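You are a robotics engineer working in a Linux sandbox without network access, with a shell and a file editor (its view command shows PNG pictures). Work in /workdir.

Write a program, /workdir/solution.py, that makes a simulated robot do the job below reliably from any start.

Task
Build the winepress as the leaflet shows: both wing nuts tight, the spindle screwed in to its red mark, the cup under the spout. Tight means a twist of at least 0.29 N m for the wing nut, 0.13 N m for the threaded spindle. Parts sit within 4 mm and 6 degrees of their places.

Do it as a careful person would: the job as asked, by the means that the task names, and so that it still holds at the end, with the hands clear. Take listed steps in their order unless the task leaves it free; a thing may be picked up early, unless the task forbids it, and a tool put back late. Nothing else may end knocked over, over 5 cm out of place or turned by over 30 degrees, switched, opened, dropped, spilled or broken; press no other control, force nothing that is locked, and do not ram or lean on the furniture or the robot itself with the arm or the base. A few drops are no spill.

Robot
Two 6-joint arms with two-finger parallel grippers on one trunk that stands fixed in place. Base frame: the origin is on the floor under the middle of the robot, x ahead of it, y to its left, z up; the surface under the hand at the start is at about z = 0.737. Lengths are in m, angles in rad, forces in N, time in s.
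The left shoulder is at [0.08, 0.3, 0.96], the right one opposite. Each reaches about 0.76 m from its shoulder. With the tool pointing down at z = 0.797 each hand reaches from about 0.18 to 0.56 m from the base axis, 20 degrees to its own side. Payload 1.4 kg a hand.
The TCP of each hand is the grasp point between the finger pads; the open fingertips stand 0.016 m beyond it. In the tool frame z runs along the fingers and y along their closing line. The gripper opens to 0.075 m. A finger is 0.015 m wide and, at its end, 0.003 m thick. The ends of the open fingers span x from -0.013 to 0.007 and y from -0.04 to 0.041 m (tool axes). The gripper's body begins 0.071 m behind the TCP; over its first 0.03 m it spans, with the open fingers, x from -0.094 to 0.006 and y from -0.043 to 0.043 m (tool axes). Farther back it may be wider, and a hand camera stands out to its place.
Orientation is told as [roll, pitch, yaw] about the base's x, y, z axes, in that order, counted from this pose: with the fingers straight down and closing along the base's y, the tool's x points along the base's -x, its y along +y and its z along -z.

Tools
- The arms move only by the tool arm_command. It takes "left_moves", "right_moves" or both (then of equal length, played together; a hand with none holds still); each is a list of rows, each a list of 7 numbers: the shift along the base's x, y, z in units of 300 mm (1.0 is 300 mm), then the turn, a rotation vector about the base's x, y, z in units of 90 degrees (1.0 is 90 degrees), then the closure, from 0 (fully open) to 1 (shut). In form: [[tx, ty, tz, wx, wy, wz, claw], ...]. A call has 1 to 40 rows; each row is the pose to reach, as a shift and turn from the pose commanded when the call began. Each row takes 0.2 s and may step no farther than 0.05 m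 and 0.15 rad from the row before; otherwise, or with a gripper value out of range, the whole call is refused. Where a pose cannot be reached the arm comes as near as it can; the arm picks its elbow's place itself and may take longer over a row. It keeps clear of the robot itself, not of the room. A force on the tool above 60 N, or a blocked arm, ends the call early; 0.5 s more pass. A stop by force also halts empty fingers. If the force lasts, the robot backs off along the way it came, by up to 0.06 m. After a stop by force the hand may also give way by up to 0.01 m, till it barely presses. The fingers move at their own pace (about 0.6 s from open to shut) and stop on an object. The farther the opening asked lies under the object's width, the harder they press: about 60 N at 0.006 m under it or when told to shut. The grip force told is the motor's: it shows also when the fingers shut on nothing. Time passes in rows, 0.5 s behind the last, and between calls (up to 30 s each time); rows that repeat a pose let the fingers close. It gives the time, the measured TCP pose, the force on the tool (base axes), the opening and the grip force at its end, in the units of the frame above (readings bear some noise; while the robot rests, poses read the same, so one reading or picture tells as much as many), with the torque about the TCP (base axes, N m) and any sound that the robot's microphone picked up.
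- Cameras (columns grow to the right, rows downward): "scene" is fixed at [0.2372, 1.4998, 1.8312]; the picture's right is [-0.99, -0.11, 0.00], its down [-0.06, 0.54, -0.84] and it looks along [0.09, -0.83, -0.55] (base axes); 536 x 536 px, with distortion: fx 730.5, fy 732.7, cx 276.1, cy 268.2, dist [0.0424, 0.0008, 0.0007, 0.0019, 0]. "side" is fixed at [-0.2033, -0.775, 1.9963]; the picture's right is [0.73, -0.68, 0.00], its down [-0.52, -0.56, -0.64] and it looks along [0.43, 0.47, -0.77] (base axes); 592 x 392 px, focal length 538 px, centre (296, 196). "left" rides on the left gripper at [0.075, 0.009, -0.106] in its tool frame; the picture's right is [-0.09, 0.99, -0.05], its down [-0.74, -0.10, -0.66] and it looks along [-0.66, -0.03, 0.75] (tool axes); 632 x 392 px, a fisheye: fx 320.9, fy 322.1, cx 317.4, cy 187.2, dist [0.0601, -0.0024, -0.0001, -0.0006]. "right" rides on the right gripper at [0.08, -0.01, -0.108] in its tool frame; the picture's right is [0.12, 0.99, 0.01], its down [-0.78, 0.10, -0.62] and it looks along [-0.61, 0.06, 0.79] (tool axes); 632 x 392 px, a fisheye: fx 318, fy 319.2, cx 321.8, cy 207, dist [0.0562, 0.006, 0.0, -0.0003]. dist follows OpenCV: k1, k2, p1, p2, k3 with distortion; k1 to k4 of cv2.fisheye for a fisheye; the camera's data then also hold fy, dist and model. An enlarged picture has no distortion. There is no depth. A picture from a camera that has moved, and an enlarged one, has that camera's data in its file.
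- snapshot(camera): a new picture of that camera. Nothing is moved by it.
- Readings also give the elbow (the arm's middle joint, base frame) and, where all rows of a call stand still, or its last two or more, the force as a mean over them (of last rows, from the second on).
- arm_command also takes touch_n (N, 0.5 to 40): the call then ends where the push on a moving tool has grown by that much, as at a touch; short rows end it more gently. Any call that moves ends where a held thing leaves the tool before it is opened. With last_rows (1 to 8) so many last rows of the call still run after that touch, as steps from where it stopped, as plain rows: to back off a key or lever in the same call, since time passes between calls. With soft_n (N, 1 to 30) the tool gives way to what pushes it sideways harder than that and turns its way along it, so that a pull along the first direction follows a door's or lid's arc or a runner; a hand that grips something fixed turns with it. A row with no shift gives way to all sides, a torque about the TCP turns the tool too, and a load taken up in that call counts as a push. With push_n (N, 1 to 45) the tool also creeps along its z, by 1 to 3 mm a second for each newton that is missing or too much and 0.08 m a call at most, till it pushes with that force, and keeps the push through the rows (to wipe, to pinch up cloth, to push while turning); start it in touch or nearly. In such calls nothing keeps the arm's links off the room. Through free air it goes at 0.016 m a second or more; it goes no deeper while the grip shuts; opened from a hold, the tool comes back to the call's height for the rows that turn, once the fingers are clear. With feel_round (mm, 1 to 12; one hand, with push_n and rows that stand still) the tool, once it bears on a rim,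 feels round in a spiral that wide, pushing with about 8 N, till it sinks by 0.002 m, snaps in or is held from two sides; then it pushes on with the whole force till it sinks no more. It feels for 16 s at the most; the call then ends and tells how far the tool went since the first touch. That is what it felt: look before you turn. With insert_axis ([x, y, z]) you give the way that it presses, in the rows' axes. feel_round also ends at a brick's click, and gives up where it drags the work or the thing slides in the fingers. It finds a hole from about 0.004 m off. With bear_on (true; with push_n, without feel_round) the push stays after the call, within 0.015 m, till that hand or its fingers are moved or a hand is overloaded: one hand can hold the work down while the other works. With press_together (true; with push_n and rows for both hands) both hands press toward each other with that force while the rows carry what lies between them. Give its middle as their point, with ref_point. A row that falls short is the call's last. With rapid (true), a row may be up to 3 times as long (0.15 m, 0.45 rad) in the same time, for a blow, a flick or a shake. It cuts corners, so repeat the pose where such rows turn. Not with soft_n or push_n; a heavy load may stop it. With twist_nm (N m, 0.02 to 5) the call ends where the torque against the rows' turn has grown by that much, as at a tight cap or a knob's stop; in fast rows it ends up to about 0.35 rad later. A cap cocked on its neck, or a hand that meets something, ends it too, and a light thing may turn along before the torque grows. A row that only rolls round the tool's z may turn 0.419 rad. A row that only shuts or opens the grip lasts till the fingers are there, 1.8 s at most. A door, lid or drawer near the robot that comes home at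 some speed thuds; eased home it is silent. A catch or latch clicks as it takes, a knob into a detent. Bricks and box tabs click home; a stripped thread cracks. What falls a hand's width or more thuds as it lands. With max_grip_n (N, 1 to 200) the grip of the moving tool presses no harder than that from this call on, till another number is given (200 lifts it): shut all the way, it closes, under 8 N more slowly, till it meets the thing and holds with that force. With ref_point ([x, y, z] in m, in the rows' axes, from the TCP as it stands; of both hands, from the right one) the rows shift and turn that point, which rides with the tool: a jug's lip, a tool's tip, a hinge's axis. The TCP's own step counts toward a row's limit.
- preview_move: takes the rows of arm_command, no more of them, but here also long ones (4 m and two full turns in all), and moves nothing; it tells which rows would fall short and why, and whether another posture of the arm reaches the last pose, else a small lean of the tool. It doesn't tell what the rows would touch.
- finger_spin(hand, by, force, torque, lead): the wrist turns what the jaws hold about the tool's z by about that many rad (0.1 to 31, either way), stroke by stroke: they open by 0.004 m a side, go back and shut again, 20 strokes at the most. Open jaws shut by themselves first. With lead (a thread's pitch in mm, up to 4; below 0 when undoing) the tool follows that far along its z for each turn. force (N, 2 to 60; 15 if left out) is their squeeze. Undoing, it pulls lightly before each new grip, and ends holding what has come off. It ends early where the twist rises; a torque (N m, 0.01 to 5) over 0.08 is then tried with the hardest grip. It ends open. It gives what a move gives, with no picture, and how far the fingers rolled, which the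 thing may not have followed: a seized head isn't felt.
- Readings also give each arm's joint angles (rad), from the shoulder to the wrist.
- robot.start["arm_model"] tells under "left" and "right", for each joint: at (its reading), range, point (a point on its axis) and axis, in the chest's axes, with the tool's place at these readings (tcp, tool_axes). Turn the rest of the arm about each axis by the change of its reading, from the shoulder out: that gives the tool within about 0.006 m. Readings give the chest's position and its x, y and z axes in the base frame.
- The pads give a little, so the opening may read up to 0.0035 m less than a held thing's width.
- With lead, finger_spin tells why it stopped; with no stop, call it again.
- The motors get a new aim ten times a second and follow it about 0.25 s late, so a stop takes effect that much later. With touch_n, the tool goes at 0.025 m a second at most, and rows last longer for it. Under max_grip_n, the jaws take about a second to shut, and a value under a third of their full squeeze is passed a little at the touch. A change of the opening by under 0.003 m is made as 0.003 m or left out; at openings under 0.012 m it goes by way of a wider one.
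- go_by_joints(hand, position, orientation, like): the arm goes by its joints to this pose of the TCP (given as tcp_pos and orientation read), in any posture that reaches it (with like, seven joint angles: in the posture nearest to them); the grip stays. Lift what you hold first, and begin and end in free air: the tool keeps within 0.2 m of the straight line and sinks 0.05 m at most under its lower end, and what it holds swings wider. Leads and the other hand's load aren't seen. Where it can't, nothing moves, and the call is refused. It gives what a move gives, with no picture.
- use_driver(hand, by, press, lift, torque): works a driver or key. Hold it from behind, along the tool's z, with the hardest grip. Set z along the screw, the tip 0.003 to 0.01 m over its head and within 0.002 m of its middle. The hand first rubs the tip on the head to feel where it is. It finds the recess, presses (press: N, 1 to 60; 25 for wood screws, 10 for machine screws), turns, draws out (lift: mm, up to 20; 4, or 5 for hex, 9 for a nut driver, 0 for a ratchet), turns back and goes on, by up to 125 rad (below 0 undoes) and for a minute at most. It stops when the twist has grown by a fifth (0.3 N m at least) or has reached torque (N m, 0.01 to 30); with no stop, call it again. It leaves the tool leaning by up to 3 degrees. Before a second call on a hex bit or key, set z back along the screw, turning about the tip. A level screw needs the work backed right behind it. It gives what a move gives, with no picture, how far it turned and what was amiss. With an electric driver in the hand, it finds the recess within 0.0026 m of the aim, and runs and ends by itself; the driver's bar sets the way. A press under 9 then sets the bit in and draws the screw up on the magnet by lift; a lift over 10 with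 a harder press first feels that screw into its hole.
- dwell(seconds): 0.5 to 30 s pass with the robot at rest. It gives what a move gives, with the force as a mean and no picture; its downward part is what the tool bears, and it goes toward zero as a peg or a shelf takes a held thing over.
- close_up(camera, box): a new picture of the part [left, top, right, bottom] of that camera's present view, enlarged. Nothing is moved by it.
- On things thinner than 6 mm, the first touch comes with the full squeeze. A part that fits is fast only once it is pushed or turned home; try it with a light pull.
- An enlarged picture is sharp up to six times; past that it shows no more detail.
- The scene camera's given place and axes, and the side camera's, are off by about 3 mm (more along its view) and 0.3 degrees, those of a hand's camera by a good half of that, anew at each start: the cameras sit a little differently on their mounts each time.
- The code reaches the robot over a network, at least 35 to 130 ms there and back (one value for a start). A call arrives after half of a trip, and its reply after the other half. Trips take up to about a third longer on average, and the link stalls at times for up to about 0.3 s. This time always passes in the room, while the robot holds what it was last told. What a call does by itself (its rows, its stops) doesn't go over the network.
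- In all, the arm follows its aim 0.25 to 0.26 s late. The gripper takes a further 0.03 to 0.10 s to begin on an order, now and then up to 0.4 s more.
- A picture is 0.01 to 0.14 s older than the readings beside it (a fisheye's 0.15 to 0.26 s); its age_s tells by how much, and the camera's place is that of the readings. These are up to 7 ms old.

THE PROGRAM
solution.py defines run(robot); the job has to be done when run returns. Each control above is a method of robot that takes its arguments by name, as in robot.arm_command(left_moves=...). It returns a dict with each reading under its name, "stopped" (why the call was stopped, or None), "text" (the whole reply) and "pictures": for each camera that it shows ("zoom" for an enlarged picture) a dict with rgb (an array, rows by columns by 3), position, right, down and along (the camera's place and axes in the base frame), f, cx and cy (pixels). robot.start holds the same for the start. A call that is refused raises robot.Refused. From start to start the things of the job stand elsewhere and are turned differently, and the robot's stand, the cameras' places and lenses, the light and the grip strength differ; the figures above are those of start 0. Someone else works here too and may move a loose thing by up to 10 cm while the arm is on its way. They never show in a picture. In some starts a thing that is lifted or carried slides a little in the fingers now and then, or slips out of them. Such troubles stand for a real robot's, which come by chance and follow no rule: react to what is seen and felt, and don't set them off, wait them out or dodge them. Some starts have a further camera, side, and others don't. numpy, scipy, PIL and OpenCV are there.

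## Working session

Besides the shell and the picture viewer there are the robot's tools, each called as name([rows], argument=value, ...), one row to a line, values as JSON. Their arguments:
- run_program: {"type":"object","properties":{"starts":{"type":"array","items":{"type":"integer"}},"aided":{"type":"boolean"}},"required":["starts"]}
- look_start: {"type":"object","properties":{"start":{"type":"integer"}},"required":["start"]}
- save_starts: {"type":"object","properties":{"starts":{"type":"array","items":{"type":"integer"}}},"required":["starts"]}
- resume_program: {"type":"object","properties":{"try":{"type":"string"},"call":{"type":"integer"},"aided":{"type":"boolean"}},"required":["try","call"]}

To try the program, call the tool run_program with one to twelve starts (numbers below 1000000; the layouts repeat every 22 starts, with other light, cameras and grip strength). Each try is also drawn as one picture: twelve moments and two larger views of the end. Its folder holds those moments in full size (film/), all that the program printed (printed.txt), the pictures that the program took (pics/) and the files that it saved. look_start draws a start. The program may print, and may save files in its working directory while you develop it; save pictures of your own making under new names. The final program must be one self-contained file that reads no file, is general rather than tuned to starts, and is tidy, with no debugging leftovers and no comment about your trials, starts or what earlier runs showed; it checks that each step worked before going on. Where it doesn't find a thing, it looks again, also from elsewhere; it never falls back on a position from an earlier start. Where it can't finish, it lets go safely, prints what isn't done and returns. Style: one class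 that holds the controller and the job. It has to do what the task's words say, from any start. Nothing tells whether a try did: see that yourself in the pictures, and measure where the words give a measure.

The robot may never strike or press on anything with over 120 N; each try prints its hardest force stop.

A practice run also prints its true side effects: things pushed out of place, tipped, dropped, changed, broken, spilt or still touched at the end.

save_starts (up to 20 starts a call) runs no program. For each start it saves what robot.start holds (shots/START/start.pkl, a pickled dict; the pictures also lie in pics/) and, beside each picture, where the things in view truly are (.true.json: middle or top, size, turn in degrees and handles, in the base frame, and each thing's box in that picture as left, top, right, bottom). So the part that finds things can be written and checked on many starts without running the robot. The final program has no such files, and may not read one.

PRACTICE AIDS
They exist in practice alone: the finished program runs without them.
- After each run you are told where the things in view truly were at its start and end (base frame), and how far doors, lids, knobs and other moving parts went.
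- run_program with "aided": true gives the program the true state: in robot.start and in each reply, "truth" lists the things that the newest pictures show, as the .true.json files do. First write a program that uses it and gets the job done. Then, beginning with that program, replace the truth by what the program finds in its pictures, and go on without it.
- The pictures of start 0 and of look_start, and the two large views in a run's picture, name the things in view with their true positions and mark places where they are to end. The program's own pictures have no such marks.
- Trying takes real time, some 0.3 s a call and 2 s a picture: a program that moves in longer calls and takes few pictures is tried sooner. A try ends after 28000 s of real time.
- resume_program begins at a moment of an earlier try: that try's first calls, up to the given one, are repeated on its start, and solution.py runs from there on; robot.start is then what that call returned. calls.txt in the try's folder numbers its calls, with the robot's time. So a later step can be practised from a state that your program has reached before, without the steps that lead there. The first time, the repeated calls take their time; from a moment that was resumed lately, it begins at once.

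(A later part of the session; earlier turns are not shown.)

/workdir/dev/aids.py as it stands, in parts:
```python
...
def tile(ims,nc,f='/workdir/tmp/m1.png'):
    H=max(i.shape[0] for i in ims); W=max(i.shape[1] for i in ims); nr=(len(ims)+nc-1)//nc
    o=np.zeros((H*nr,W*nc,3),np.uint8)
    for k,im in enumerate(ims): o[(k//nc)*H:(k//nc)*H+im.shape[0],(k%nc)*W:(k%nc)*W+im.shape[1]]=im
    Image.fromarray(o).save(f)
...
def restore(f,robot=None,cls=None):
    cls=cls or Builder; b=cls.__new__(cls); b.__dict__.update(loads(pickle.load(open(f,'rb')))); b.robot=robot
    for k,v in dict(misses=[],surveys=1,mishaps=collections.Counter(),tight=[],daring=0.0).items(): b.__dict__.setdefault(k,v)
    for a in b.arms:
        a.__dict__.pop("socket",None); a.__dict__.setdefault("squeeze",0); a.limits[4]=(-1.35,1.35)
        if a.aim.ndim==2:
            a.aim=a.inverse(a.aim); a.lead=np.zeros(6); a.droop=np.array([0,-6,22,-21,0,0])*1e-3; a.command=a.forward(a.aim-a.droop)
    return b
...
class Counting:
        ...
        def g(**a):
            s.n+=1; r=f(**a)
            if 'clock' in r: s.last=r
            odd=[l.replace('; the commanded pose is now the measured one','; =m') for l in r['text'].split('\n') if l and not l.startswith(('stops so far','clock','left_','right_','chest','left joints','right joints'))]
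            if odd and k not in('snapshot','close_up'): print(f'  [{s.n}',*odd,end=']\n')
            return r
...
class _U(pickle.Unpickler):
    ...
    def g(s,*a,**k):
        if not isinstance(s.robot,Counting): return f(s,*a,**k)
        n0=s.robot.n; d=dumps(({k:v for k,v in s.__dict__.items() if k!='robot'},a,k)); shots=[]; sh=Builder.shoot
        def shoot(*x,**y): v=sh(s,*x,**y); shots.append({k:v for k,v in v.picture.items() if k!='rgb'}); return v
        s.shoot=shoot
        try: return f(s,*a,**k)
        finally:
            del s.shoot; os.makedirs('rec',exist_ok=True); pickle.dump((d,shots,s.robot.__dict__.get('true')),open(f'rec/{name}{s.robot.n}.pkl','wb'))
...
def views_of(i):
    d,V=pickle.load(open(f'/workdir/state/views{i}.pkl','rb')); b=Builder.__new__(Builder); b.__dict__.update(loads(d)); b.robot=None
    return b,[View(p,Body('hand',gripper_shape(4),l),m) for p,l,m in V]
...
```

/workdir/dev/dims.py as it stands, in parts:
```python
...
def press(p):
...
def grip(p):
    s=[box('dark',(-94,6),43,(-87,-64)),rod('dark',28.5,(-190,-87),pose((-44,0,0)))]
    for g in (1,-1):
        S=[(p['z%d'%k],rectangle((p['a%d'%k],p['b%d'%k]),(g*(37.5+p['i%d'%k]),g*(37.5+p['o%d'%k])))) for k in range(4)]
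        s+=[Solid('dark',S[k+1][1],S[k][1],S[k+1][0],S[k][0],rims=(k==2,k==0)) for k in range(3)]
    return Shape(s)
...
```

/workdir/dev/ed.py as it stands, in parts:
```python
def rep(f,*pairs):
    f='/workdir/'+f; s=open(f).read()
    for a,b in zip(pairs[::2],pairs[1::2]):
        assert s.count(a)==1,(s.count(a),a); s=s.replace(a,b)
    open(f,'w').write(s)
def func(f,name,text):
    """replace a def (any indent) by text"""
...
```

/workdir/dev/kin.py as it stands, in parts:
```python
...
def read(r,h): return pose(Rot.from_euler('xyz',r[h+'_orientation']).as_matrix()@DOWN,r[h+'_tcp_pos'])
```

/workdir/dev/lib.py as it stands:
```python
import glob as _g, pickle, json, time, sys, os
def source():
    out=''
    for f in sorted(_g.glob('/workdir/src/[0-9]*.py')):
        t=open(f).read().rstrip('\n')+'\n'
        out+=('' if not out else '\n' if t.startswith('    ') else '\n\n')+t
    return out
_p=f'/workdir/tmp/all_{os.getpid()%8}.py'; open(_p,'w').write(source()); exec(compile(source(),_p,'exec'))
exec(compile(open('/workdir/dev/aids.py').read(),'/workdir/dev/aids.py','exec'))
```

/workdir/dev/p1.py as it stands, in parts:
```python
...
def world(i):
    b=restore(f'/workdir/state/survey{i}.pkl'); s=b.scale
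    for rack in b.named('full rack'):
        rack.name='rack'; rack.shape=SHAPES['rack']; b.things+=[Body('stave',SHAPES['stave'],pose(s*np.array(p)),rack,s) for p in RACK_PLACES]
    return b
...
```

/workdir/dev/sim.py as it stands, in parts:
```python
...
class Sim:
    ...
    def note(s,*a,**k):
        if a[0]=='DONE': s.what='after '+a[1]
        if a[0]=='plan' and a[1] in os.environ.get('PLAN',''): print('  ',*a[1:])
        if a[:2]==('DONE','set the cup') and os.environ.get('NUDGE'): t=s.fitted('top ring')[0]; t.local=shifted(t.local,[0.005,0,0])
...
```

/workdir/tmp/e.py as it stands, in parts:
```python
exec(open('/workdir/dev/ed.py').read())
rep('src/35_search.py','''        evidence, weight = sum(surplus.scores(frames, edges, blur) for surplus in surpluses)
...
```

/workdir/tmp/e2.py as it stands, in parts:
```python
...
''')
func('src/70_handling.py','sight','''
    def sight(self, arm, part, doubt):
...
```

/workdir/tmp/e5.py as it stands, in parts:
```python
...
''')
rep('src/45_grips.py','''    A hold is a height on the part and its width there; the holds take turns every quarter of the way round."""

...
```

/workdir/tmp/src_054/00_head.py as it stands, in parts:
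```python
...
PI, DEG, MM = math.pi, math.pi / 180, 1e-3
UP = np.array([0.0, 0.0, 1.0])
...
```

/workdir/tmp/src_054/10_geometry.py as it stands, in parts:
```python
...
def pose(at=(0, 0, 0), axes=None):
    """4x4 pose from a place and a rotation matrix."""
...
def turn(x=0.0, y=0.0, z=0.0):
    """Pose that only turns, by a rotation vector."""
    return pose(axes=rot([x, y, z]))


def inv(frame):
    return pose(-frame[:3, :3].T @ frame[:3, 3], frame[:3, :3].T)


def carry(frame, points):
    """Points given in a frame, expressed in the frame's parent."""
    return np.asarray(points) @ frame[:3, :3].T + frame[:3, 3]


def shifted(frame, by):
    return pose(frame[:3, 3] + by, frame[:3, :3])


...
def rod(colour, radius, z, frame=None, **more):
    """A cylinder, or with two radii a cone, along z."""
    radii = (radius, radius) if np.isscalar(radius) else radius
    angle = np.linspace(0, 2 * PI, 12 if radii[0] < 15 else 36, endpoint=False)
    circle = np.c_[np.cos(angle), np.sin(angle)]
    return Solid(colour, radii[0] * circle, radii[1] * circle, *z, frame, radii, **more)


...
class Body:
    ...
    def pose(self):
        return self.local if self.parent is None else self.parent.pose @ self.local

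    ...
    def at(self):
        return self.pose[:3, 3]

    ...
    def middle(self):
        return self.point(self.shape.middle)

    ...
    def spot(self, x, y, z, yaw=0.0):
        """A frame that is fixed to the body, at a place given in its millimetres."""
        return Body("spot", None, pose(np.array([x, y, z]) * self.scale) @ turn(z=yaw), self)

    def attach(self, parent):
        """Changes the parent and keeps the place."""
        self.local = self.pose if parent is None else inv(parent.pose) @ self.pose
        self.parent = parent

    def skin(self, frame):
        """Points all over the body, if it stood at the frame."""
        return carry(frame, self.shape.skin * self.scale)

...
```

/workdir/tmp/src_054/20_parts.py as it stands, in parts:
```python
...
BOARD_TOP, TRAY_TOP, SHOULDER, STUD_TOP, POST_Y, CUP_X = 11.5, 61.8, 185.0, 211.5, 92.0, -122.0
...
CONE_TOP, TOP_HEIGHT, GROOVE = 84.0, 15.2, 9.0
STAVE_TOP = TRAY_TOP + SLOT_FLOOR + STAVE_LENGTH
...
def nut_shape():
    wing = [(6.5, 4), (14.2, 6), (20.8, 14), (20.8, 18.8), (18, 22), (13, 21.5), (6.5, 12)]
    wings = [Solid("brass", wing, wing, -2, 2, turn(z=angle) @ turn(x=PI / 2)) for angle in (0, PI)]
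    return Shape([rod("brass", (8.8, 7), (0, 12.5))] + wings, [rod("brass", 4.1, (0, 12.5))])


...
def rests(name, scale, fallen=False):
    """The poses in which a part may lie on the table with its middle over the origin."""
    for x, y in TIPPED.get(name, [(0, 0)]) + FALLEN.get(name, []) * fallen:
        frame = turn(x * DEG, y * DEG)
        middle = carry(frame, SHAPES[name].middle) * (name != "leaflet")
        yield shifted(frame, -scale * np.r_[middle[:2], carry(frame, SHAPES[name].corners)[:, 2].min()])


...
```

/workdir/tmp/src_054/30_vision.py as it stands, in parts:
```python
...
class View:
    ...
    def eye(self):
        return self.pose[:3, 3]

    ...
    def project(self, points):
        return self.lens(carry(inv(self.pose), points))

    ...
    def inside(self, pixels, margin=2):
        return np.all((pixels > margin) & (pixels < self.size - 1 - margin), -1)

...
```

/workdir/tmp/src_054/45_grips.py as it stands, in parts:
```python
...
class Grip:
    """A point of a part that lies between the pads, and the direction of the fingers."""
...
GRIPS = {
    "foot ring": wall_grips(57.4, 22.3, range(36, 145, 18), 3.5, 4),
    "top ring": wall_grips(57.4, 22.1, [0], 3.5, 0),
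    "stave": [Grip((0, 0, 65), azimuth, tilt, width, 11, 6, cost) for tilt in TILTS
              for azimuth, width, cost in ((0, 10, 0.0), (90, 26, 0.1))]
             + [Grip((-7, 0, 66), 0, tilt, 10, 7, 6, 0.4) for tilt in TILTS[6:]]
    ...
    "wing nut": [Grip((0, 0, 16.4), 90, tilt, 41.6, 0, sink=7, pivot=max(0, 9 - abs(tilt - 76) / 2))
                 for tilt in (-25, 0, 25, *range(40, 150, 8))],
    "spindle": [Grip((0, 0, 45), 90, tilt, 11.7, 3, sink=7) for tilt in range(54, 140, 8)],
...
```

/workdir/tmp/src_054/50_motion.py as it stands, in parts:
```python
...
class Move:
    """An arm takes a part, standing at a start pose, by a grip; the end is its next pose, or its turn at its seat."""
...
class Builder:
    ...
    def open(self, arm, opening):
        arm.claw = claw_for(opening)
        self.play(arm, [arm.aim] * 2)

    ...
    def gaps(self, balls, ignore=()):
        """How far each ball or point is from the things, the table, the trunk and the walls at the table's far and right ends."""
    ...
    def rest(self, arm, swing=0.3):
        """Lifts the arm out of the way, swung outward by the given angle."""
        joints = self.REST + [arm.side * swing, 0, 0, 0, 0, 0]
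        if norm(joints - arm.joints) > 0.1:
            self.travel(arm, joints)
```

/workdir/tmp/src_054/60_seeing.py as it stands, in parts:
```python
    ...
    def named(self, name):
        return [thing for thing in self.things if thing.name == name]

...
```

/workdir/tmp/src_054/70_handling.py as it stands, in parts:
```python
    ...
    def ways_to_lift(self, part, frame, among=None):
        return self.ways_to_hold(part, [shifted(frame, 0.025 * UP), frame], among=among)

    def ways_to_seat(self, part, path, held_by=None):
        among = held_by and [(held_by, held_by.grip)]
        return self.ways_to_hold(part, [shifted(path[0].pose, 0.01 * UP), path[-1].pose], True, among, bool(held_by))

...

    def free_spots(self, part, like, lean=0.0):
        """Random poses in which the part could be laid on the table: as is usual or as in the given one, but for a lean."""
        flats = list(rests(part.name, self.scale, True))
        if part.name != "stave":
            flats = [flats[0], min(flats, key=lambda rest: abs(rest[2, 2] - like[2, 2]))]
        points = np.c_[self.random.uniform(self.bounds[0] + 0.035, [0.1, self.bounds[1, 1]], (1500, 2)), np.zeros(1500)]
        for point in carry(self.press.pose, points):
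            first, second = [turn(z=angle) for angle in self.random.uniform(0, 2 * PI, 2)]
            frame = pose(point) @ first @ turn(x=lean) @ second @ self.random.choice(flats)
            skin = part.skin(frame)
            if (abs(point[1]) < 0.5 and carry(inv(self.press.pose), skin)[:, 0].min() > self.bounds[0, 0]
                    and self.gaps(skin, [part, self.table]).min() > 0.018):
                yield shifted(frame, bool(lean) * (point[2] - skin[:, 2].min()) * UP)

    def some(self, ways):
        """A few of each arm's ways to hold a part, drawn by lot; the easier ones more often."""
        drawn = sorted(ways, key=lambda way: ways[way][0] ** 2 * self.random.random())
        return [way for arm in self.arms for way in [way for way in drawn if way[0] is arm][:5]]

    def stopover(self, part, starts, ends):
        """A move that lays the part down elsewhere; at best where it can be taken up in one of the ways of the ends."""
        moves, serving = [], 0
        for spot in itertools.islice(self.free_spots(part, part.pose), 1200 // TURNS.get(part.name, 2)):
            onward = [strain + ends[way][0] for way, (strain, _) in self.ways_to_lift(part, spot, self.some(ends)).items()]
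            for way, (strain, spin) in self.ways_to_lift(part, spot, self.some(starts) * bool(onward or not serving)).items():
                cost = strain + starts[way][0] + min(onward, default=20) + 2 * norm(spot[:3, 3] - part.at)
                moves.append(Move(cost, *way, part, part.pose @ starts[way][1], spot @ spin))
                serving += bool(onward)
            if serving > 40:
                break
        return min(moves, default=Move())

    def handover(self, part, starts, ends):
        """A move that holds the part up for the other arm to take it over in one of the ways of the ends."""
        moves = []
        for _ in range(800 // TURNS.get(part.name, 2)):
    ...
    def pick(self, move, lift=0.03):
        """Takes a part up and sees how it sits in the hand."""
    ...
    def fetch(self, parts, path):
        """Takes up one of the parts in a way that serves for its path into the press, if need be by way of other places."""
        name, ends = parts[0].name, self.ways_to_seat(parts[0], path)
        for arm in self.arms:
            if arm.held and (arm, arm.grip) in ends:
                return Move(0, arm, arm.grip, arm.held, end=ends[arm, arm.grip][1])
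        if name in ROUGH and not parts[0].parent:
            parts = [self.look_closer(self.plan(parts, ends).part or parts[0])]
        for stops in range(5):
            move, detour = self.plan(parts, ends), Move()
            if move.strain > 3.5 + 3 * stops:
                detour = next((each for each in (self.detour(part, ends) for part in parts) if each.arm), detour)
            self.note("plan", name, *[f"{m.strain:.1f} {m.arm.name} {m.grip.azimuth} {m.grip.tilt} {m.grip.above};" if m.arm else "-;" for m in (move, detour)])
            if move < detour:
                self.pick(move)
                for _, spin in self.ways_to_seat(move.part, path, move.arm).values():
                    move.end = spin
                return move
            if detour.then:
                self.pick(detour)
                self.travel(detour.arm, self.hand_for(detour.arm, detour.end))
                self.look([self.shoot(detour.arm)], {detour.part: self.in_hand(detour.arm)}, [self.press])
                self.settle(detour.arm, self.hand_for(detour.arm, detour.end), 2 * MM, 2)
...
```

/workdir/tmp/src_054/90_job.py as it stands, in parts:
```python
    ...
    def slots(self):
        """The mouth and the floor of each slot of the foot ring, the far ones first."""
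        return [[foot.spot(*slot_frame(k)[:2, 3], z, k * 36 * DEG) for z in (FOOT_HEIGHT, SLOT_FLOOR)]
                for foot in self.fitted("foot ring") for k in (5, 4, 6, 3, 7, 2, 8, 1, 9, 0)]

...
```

```bash
cd /workdir; for s in 71 74 72 88 99 73; do echo "== $s"; grep -o "RES.*" runs/055_start$s/log.txt | cut -c5- | awk '/^ /{n++; if(n==2) printf " -> d %s %s g %s w %s",$5,$6,$8,$10; next} {n=0; printf "\n%s",substr($0,1,70)}'; echo; done | grep -v "^$"
```

```text
== 71
20 88 98 | x 1.3 2.1 d 2.9 8.9 g 89 w 41.0 N 16 -> d 3.1 9.5 g 89 w 41.0
10 88 98 | x 0.6 -0.5 d 9.8 2.3 g 87 w 41.0 N 11 -> d 11.9 3.3 g 87 w 41.0
200 96 98 | x 2.0 1.2 d 2.8 9.4 g 95 w 40.7 N 47 -> d 3.5 10.6 g 96 w 40.7
20 72 98 | x 3.2 -2.5 d 9.4 2.2 g 63 w 40.9 N 16 -> d 12.6 2.9 g 63 w 40.7
10 80 98 | x 2.8 -2.1 d 8.7 1.6 g 74 w 41.0 N 9 -> d 11.6 2.3 g 73 w 40.9
200 88 116 | x -0.3 -1.9 d 3.7 2.8 g 80 w 40.9 N 49 -> d 4.2 3.1 g 79 w 40.9
== 74
FAIL 20 149 no way to take the wing nut to its place
10 96 116 | x -3.0 -2.7 d 1.9 1.8 g 91 w 43.6 N 14
FAIL 10 222 the wing nut slipped out of the fingers
200 96 98 | x 0.5 1.8 d 1.7 10.1 g 93 w 42.8 N 50 -> d 1.9 11.1 g 92 w 42.8
20 96 98 | x 2.8 2.9 d 1.7 10.3 g 94 w 43.2 N 17
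FAIL 20 301 the wing nut slipped out of the fingers
10 88 98 | x 2.7 1.0 d 9.1 1.3 g 87 w 43.2 N 13
FAIL 10 351 the wing nut slipped out of the fingers
200 80 98 | x -2.6 -0.2 d 0.4 8.1 g 70 w 42.8 N 50 -> d 0.4 10.8 g 69 w 42.8
== 72
200 96 116 | x -2.0 -2.2 d 3.0 2.7 g 94 w 39.7 N 51 -> d 3.6 3.3 g 94 w 39.7
FAIL 200 52 the wing nut slipped out of the fingers
20 88 116 | x -2.2 -1.5 d 1.8 1.8 g 87 w 40.0 N 16
FAIL 20 101 the wing nut slipped out of the fingers
10 48 0 | x -1.4 -1.8 d 9.1 8.9 g 55 w 40.3 N 12 -> d 9.9 9.1 g 55 w 40.3
200 48 0 | x -0.5 -0.6 d 10.0 9.2 g 55 w 40.0 N 48 -> d 11.2 9.6 g 55 w 40.0
20 48 0 | x -3.8 -4.1 d 8.8 8.1 g 55 w 40.3 N 17 -> d 9.9 7.9 g 55 w 40.3
10 48 0 | x -0.8 -0.3 d 8.9 9.2 g 55 w 40.6 N 7 -> d 8.2 8.4 g 55 w 40.6
== 88
FAIL 10 36 the wing nut is not where it was
200 88 98 | x -2.3 2.0 d 1.7 8.5 g 88 w 39.6 N 54 -> d 2.6 10.2 g 88 w 39.6
20 88 98 | x -1.8 1.1 d 2.2 8.2 g 81 w 39.6 N 18 -> d 1.9 8.8 g 81 w 39.6
10 88 116 | x -2.7 -2.6 d 1.9 2.0 g 87 w 40.2 N 10 -> d 2.9 2.8 g 87 w 40.2
200 96 116 | x -1.9 -2.0 d 2.6 1.9 g 93 w 39.8 N 52 -> d 3.4 2.3 g 94 w 39.8
20 88 98 | x 0.1 2.9 d 1.3 7.6 g 82 w 39.6 N 16 -> d 1.4 9.1 g 81 w 39.6
== 99
10 88 98 | x 0.5 1.2 d 4.8 4.5 g 89 w 40.6 N 14 -> d 4.9 4.7 g 89 w 40.6
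200 80 98 | x -1.6 -1.2 d 1.4 6.1 g 73 w 39.8 N 49 -> d 0.9 8.9 g 72 w 39.8
20 80 98 | x 1.7 -2.3 d 8.4 1.5 g 73 w 40.2 N 17 -> d 10.8 1.4 g 72 w 40.2
10 80 98 | x -2.5 -1.4 d 2.1 6.6 g 73 w 40.2 N 13 -> d 1.0 9.3 g 73 w 40.2
200 88 116 | x -2.3 -2.9 d 3.2 2.2 g 80 w 39.8 N 54 -> d 3.6 2.3 g 80 w 39.8
20 88 116 | x -3.3 -3.3 d 2.5 2.2 g 86 w 40.2 N 16 -> d 3.3 2.9 g 87 w 40.2
== 73
20 96 98 | x 1.9 1.1 d 1.6 9.3 g 94 w 40.6 N 16 -> d 1.9 10.4 g 92 w 40.6
10 96 98 | x 2.2 2.1 d 9.5 1.5 g 95 w 40.7 N 8 -> d 10.0 1.4 g 94 w 40.7
200 80 98 | x -1.0 0.0 d 1.9 7.2 g 75 w 40.2 N 46 -> d 1.1 9.1 g 75 w 40.2
20 96 116 | x -2.5 -1.6 d 2.3 2.3 g 95 w 41.0 N 16 -> d 2.4 2.8 g 94 w 41.0
10 96 116 | x -0.6 0.6 d 1.9 1.8 g 94 w 41.2 N 8 -> d 2.3 2.3 g 95 w 41.2
200 96 116 | x -2.7 -2.0 d 1.9 2.4 g 93 w 40.6 N 45 -> d 1.8 2.7 g 93 w 40.6
```

```bash
cd /workdir && rm -rf runs/055*/rec runs/055*/pics; cat dev/sim.py | cut -c1-260; cat tmp/both.sh; grep -n "def world" -A12 dev/p1.py | cut -c1-220
```

```text
"""offline smoke test: ideal robot, no vision. usage: sim.py [p=0.02] layouts..."""
import sys,os; A=sys.argv[1:]; sys.argv=['x']
exec(open('/workdir/dev/p1.py').read())
P=[float(a[2:]) for a in A if a.startswith('p=')]; P=P[0] if P else 0; A=[int(a) for a in A if a.isdigit()]
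class Sim:
    class Refused(Exception): pass
    def __init__(s,b): s.b=b; s.cmd={a.name:a.command.copy() for a in b.arms}; s.w={a.name:0.004 for a in b.arms}; s.n=0; s.worst=(1,'')
    def arm_command(s,**k):
        (key,rows),=k.items(); n=key[:-6]; a=[a for a in s.b.arms if a.name==n][0]; c0=s.cmd[n]; s.n+=1; last=np.zeros(7)
        assert 0<len(rows)<=40
        for r in np.array(rows):
            if norm(r[:3]-last[:3])*.3>.05 or norm(rotvec(pose((0,0,0),rot(r[3:6]*PI/2)@rot(last[3:6]*PI/2).T)))>.15: raise s.Refused('step')
            last=r; c=pose(c0[:3,3]+r[:3]*.3,rot(r[3:6]*PI/2)@c0[:3,:3]); q=a.inverse(c)+a.droop
            g=s.b.gaps(a.balls(q,s.w[n]),[a.held]).min()
            if a.held and sys._getframe(2).f_code.co_name=='travel':
                m=carry(a.place(q)@a.held.local,a.held.shape.middle*s.b.scale); s.__dict__.setdefault('car',[]).append((carry(inv(s.b.press.pose),m)[0]-s.b.bounds[0,0],m[2]-s.b.table.at[2]))
            if g<s.worst[0]: s.worst=(g,s.b.what+' '+sys._getframe(3).f_code.co_name)
        s.cmd[n]=c; w=(1-r[6])*FULL_OPENING; f=sys._getframe(3).f_code.co_name; L=sys._getframe(3).f_locals
        if f=='pick' and 'exact' in L: s.stop=n,L['grip'].width*s.b.scale
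        if f=='regrip' and 'width' in L and sys._getframe(2).f_code.co_name=='open': s.stop=n,L['width']*s.b.scale
        if getattr(s,'stop',[0])[0]==n: s.__dict__.setdefault('blk',{})[n]=s.stop[1]; s.stop=[0]
        blk=s.__dict__.setdefault('blk',{})
        if n in blk and w>blk[n]: del blk[n]
        s.w[n]=blk.get(n,w); out={'text':'','stopped':None}
        for e in s.b.arms:
            T=e.forward(e.inverse(s.cmd[e.name])+e.droop-e.lead); m=e.name
            out.update({m+'_tcp_pos':T[:3,3],m+'_orientation':Rotation.from_matrix(T[:3,:3]@TOOL_DOWN.T).as_euler('xyz'),m+'_width':s.w[m],m+'_grasp_force':0,m+'_wrist_force':[0,0,0],m+'_ft_torque':[0,0,0.6*(f=='stroke' and sys._getframe(4).f_locals['part'].at
        return out
for i in A:
    b=world(i); t=time.time(); rng=np.random.default_rng(i); b.what=''
    for a in b.arms: a.anchor()
    b.robot=Sim(b)
    def note(s,*a,**k):
        if a[0]=='DONE': s.what='after '+a[1]
        if a[0]=='plan' and a[1] in os.environ.get('PLAN',''): print('  ',*a[1:])
        if a[:2]==('DONE','set the cup') and os.environ.get('NUDGE'): t=s.fitted('top ring')[0]; t.local=shifted(t.local,[0.005,0,0])
    Builder.note=note
    b.shoot=lambda arm,*a: arm.camera; b.get_bearings=lambda arm: arm.camera; b.look=lambda *a,**k: 0.0 if rng.random()<P else 0.7
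    b.still_there=lambda *a: True; st=b.start_thread; b.start_thread=lambda *a: rng.random()<0.6 or st(*a)
    def stock(v):
        for n in SHAPES: b.things=[x for x in b.things if x not in [y for y in b.named(n) if True][COUNTS.get(n,1):]]
    b.take_stock=stock
    class C: range=np.ones(1,bool); places=np.zeros((1,3))
    b.chart=lambda v:C()
    def find(name,views,chart,known,best): b.things.append(Body(name,SHAPES[name],known[0],scale=b.scale)); return b.things[-1]
    if os.environ.get('OFF'):
        done=set(); rel=b.release
        def release(arm,*a):
            part=arm.held; rel(arm,*a)
            if sys._getframe(1).f_code.co_name=='put' and part.name in LOOSE_FITS and part.name not in done: done.add(part.name); part.local=shifted(part.local,[0.003,0.002,0])
        b.release=release
    b.find=find; b.build()
    print(i,b.robot.n,'calls; worst gap %.1f %s'%(b.robot.worst[0]*1e3,b.robot.worst[1]),f'{time.time()-t:.0f}s',flush=True)
    if os.environ.get('CAR'): c=np.array(b.robot.car); print('   carry rows',len(c),'beyond edge %.2f within 5cm %.2f'%((c[:,0]<0).mean(),(c[:,0]<.05).mean()),'heights',np.percentile(c[:,1],[25,50,75,90,100]),'edge x %.2f'%(b.press.at[0]+b.bounds[0,0]))
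export OMP_NUM_THREADS=1 OPENBLAS_NUM_THREADS=1
cd /workdir; (python3 $1 $2 > tmp/o1.txt 2>&1 & python3 $1 $3 > tmp/o2.txt 2>&1; wait); cat tmp/o1.txt tmp/o2.txt | sed 's/  */ /g; s/\. / /g'
2:def world(i):
3-    b=restore(f'/workdir/state/survey{i}.pkl'); s=b.scale
4-    for rack in b.named('full rack'):
5-        rack.name='rack'; rack.shape=SHAPES['rack']; b.things+=[Body('stave',SHAPES['stave'],pose(s*np.array(p)),rack,s) for p in RACK_PLACES]
6-    return b
7-def main(i):
8-    b=world(i); P=b.press; t=time.time(); out=[]
9-    Builder.note=lambda *a,**k:None
10-    def pick(m):
11-        g=m.grip; out.append(f"{m.arm.name[0]}{g.tilt}{'^%d'%g.above if g.above else ''}{'~' if g.rough is not None else ''}"+(f":{m.strain:.0f}" if m.strain>3 else '')); m.part.parent=None; m.part.local=m.start; b.cu
12-    def lay(arm,f): b.cur.local=f; out[-1]+='>'
13-    def put(arm,path): b.cur.local=path[-1].pose; b.cur.attach(P)
14-    def tighten(part,seat):
```

```bash
cd /workdir && cat > tmp/t20.py <<'EOF'
import sys; A=[int(a) for a in sys.argv[1:]]; sys.argv=['x']
exec(open('/workdir/dev/p1.py').read())
def built(i):
    b=world(i); P=b.press
    def seat(p,f): p.parent=None; p.local=f.pose; p.attach(P)
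    seat(b.named('foot ring')[0],P.spot(0,0,TRAY_TOP,PI/2))
    for st,sl in zip(b.named('stave'),b.slots()): seat(st,sl[1])
    seat(b.named('top ring')[0],P.spot(0,0,STAVE_TOP-GROOVE)); seat(b.named('plate')[0],P.spot(0,0,TRAY_TOP)); seat(b.named('beam')[0],P.spot(0,0,SHOULDER,PI/2))
    return b
if __name__=='__main__':
  GRIPS['wing nut']=[Grip((0,0,16.4),90,t,41.6,0,sink=7) for t in range(28,100,4)]
  for i in A:
    b=built(i); P=b.press; nut=b.named('wing nut')[0]; o=f'{i} x{P.at[0]:.2f} y{P.at[1]:.2f} '
    for side in (1,-1):
        ends=b.ways_to_seat(nut,[P.spot(0,side*POST_Y,z) for z in (STUD_TOP,STUD_TOP-6)]); o+='| '
        for a in b.arms:
            T=[g.tilt for (x,g),v in ends.items() if x is a and v[0]<2]
            if T: o+=f'{a.name[0]}{min(T)}-{max(T)} '
    for n,z in (('block',36),('rack',20)):
      for k in b.named(n)[:1]:
        top=pose(np.r_[k.middle[:2],k.skin(k.pose)[:,2].max()]); o+=f'| {n} {(top[2,3]-P.at[2])*1e3:.0f} '
        for a in b.arms:
            T=[g.tilt for yaw in range(0,180,20) for (x,g),v in b.ways_to_lift(nut,top@turn(z=yaw*DEG),[(a,g) for g in GRIPS['wing nut'][:14]]).items() if v[0]<2]
            if T: o+=f'{a.name[0]}{min(T)}-{max(T)} '
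    print(o,flush=True)
EOF
timeout 560 bash tmp/both.sh tmp/t20.py "0 1 2 3 4 5 6 7 8" "9 10 11 12 13 14 15 16 17"; python3 - <<'EOF'
from PIL import Image
import glob
print(sorted(glob.glob('/workdir/runs/055_start74/film/*'))[:3])
EOF
```

```text
0 x0.52 y-0.06 | l36-96 r44-80 | l76-76 r28-96 | block 35 r28-76 | rack 20 l28-60 r28-60 
1 x0.59 y0.01 | l48-96 | l64-76 r44-96 | block 38 r28-76 | rack 21 l28-72 r60-60 
2 x0.59 y-0.08 | l48-96 r56-76 | l76-76 r32-96 | block 38 r52-68 | rack 22 l28-76 r40-80 
3 x0.61 y-0.10 | l60-96 r52-80 | r36-96 | block 37 r44-80 | rack 21 l28-80 r28-80 
4 x0.60 y-0.01 | l44-96 r64-84 | l76-76 r44-96 | block 36 r28-80 | rack 20 l28-60 
5 x0.54 y0.00 | l28-92 r64-76 | l56-76 r36-96 | block 37 r28-68 | rack 20 l28-60 
6 x0.59 y-0.07 | l48-96 r56-84 | r40-96 | block 36 r28-76 | rack 20 l28-72 r48-76 
7 x0.55 y0.12 | l28-96 | l40-72 r48-96 | block 37 l60-76 r28-72 | rack 20 l28-60 
8 x0.60 y0.03 | l40-96 | l64-76 r52-96 | block 39 r28-80 | rack 22 l28-68 
9 x0.56 y0.01 | l36-96 r64-76 | l68-76 r40-96 | block 38 r28-76 | rack 21 l28-68 r48-60 
10 x0.61 y0.00 | l48-96 | l68-76 r44-96 | block 36 r28-76 | rack 20 l28-68 
11 x0.54 y-0.08 | l40-96 r40-80 | r28-96 | block 36 r28-76 | rack 20 l28-72 r28-64 
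12 x0.46 y-0.03 | l28-92 r32-72 | l44-72 r28-92 | block 35 r28-68 | rack 20 l28-56 r36-60 
13 x0.51 y-0.04 | l28-92 r44-72 | l60-72 r28-92 | block 35 r28-64 | rack 20 l28-68 r32-68 
14 x0.54 y-0.12 | l52-96 r40-76 | r28-92 | block 35 r28-76 | rack 20 l28-68 r44-60 
15 x0.60 y-0.18 | l76-96 r52-76 | r36-96 | block 38 r28-80 | rack 22 l28-76 r32-80 
16 x0.54 y-0.11 | l44-96 r40-76 | r28-92 | block 37 r28-76 | rack 21 l28-64 r32-60 
17 x0.54 y-0.07 | l40-96 r44-76 | r28-96 | block 39 r28-72 | rack 22 l28-60 r40-60 
['/workdir/runs/055_start74/film/00_0s.png', '/workdir/runs/055_start74/film/01_24s.png', '/workdir/runs/055_start74/film/02_93s.png']
```

```bash
cd /workdir && cat > tmp/t21.py <<'EOF'
exec(open('/workdir/dev/lib.py').read())
ims=[]
for i in (0,3,8):
    b,V=views_of(i); k=restore(f'/workdir/state/survey{i}.pkl').named('block')[0]
    v=min([v for v in V if v.inside(v.project(k.middle[None]),30)[0]],key=lambda v:norm(v.eye-k.middle)); u=v.project(k.middle[None])[0]
    ims.append(cv2.resize(cv2.getRectSubPix(v.picture['rgb'],(110,110),tuple(map(float,u))),None,fx=3,fy=3,interpolation=cv2.INTER_CUBIC))
tile(ims,3)
EOF
python3 tmp/t21.py; grep -n "^BOARD_TOP\|^STUD_TOP\|BOARD_TOP.*=\|STUD_TOP.*=\|RACK_PLACES =" src/20_parts.py
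```

```text
3:BOARD_TOP, TRAY_TOP, SHOULDER, STUD_TOP, POST_Y, CUP_X = 11.5, 61.8, 185.0, 211.5, 92.0, -122.0
9:RACK_PLACES = [(x, y, 6.0) for x in (-30, 30) for y in (-90, -45, 0, 45, 90)]
```

View /workdir/tmp/m1.png

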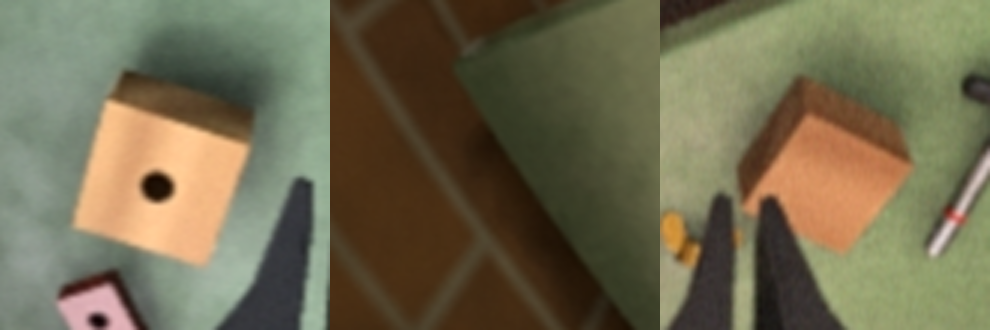

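```bash
cd /workdir && for s in 73 88 99 72; do grep -v "^   leg" runs/054_start$s/log.txt | awk '/## set the cup/{f=1} f' | grep "^seat\|look" | head -2 | cut -c1-140; done; cat > tmp/e1.py <<'EOF'
exec(open('/workdir/dev/ed.py').read())
rep('src/45_grips.py','for tilt in (-25, 0, 25, *range(40, 150, 8))],','for tilt in (-25, 0, 25, 44, 52, *range(40, 150, 8))],')
func('src/70_handling.py','free_spots','''    def free_spots(self, part, like, lean=0.0):
        """Random poses in which the part could be laid on the table: as is usual or as in the given one, but for a lean."""
        flats = list(rests(part.name, self.scale, True))
        if part.name != "stave":
            flats = flats[:int(like[2, 2] < 0.9)] + [min(flats, key=lambda rest: abs(rest[2, 2] - like[2, 2]))]
        points = np.c_[self.random.uniform(self.bounds[0] + 0.035, [0.1, self.bounds[1, 1]], (1500, 2)), np.zeros(1500)]
        for point in carry(self.press.pose, points):
            first, second = [turn(z=angle) for angle in self.random.uniform(0, 2 * PI, 2)]
            frame = pose(point) @ first @ turn(x=lean) @ second @ self.random.choice(flats)
            skin = part.skin(frame)
            if (abs(point[1]) < 0.5 and carry(inv(self.press.pose), skin)[:, 0].min() > self.bounds[0, 0]
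                    and self.gaps(skin, [part, self.table]).min() > 0.018):
                yield shifted(frame, bool(lean) * (point[2] - skin[:, 2].min()) * UP)

    def hazard(self, part, spot):
        """What it counts against a spot that the part has to be carried there, and near to the table's front edge."""
        inward = carry(inv(self.press.pose), spot[:3, 3])[0] - self.bounds[0, 0]
        return 2 * norm(spot[:3, 3] - part.at) + 8 * max(0.0, 0.1 - inward)

    def ways_to_stand(self, nut, ends):
        """For each arm and grip that can set a lying nut on its base, ready for one of the ends: the least strain, and its pose.

        The hand cannot tilt far enough over the table, so the nut is let go leaning and rights itself."""
        found, steep = {}, [way for way in ends if way[1].tilt < 60]
        for spot in itertools.islice(self.free_spots(nut, np.eye(4)), 600):
            onward = [strain + ends[way][0] for way, (strain, _) in self.ways_to_lift(nut, spot, steep).items()]
            for way in itertools.product(self.arms, [grip for grip in GRIPS[nut.name] if onward and 60 < grip.tilt < 90]):
                lean = (way[1].tilt - 52) * DEG
                frame = shifted(spot @ turn(x=lean), NUT_FOOT * self.scale * math.sin(lean) * UP)
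                for strain, spin in self.ways_to_lift(nut, frame, [way]).values():
                    cost = (strain + min(onward)) / 2 + self.hazard(nut, spot) + (lean / 0.57) ** 8
                    if cost < found.get(way, [math.inf])[0]:
                        found[way] = cost, frame @ spin
        return found
''')
rep('src/70_handling.py','min(onward, default=20) + 2 * norm(spot[:3, 3] - part.at)','min(onward, default=20) + self.hazard(part, spot)',
'''        name, ends = parts[0].name, self.ways_to_seat(parts[0], path)
        for arm in self.arms:
            if arm.held and (arm, arm.grip) in ends:
                return Move(0, arm, arm.grip, arm.held, end=ends[arm, arm.grip][1])''','''        name, seats = parts[0].name, self.ways_to_seat(parts[0], path)
        for arm in self.arms:
            if arm.held and (arm, arm.grip) in seats:
                return Move(0, arm, arm.grip, arm.held, end=seats[arm, arm.grip][1])''',
'''        for stops in range(5):
            move, detour''','''        for stops in range(7):
            # Only the fingers' very ends get hold of a lying nut, so it is stood up before it is carried high.
            stands = name == "wing nut" and parts[0].pose[2, 2] < 0.9 and stops < 5 and self.ways_to_stand(parts[0], seats)
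            ends = stands or seats
            move, detour''',
'''            if move < detour:
                self.pick(move)''','''            if stands:
                detour = min(move, detour)
            elif move < detour:
                self.pick(move)''')
rep('src/70_handling.py','self.note("plan", name,','self.note("plan", name, *["stand"] * bool(stands),')
rep('src/20_parts.py','rod("brass", (8.8, 7), (0, 12.5))','rod("brass", (NUT_FOOT, 7), (0, 12.5))')
EOF
python3 tmp/e1.py; sed -n 1,10p src/20_parts.py
```

```text
  look1911 l[0.4 0.3 0.3|-0.2 -0.0 0.1] top [-0.2 0.0 -1.6|0.2 -0.1 0.0] 64/62
seat [-0.1 -0.1 -1.6|0.2 -0.1 0.0]
  look1782 l[-3.2 -0.6 6.2|0.3 -0.2 0.1] top [-0.1 -0.1 -1.7|-0.2 -0.2 0.0] 65/60
seat [0.2 -0.2 -1.7|-0.2 -0.2 -0.0]
  look1806 l[-3.2 -1.1 3.2|-0.0 -0.1 0.3] top [0.1 -0.2 -1.6|-0.2 -0.1 -0.0] 67/60
seat [0.4 -0.4 -1.6|-0.2 -0.1 -0.0]
  look2255 l[0.6 0.6 -0.7|-0.1 -0.0 0.1] top [-0.4 0.2 -0.1|-0.3 -0.3 -0.0] 78/61
seat [-0.6 0.1 -0.1|-0.3 -0.3 -0.0]
# ---------------------------------------------------------------- the kit (in millimetres, at its nominal size)

BOARD_TOP, TRAY_TOP, SHOULDER, STUD_TOP, POST_Y, CUP_X = 11.5, 61.8, 185.0, 211.5, 92.0, -122.0
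SLOT_RADIUS, SLOT_FLOOR, FOOT_HEIGHT, STAVE_LENGTH = 56.0, 4.0, 18.0, 75.0
CONE_TOP, TOP_HEIGHT, GROOVE = 84.0, 15.2, 9.0
STAVE_TOP = TRAY_TOP + SLOT_FLOOR + STAVE_LENGTH
BEAM_HEIGHT, BUSH_TOP, RED_MARK, HANDLE_Z = 13.7, 23.8, 25.0, 94.0
BENCH = np.array([[-270, -645], [455, 645]])  # the most that the table top reaches out from the press that is screwed to it
RACK_PLACES = [(x, y, 6.0) for x in (-30, 30) for y in (-90, -45, 0, 45, 90)]
TOP_RIM, NO_RIMS = {"rims": (False, True)}, {"rims": (False, False)}
```

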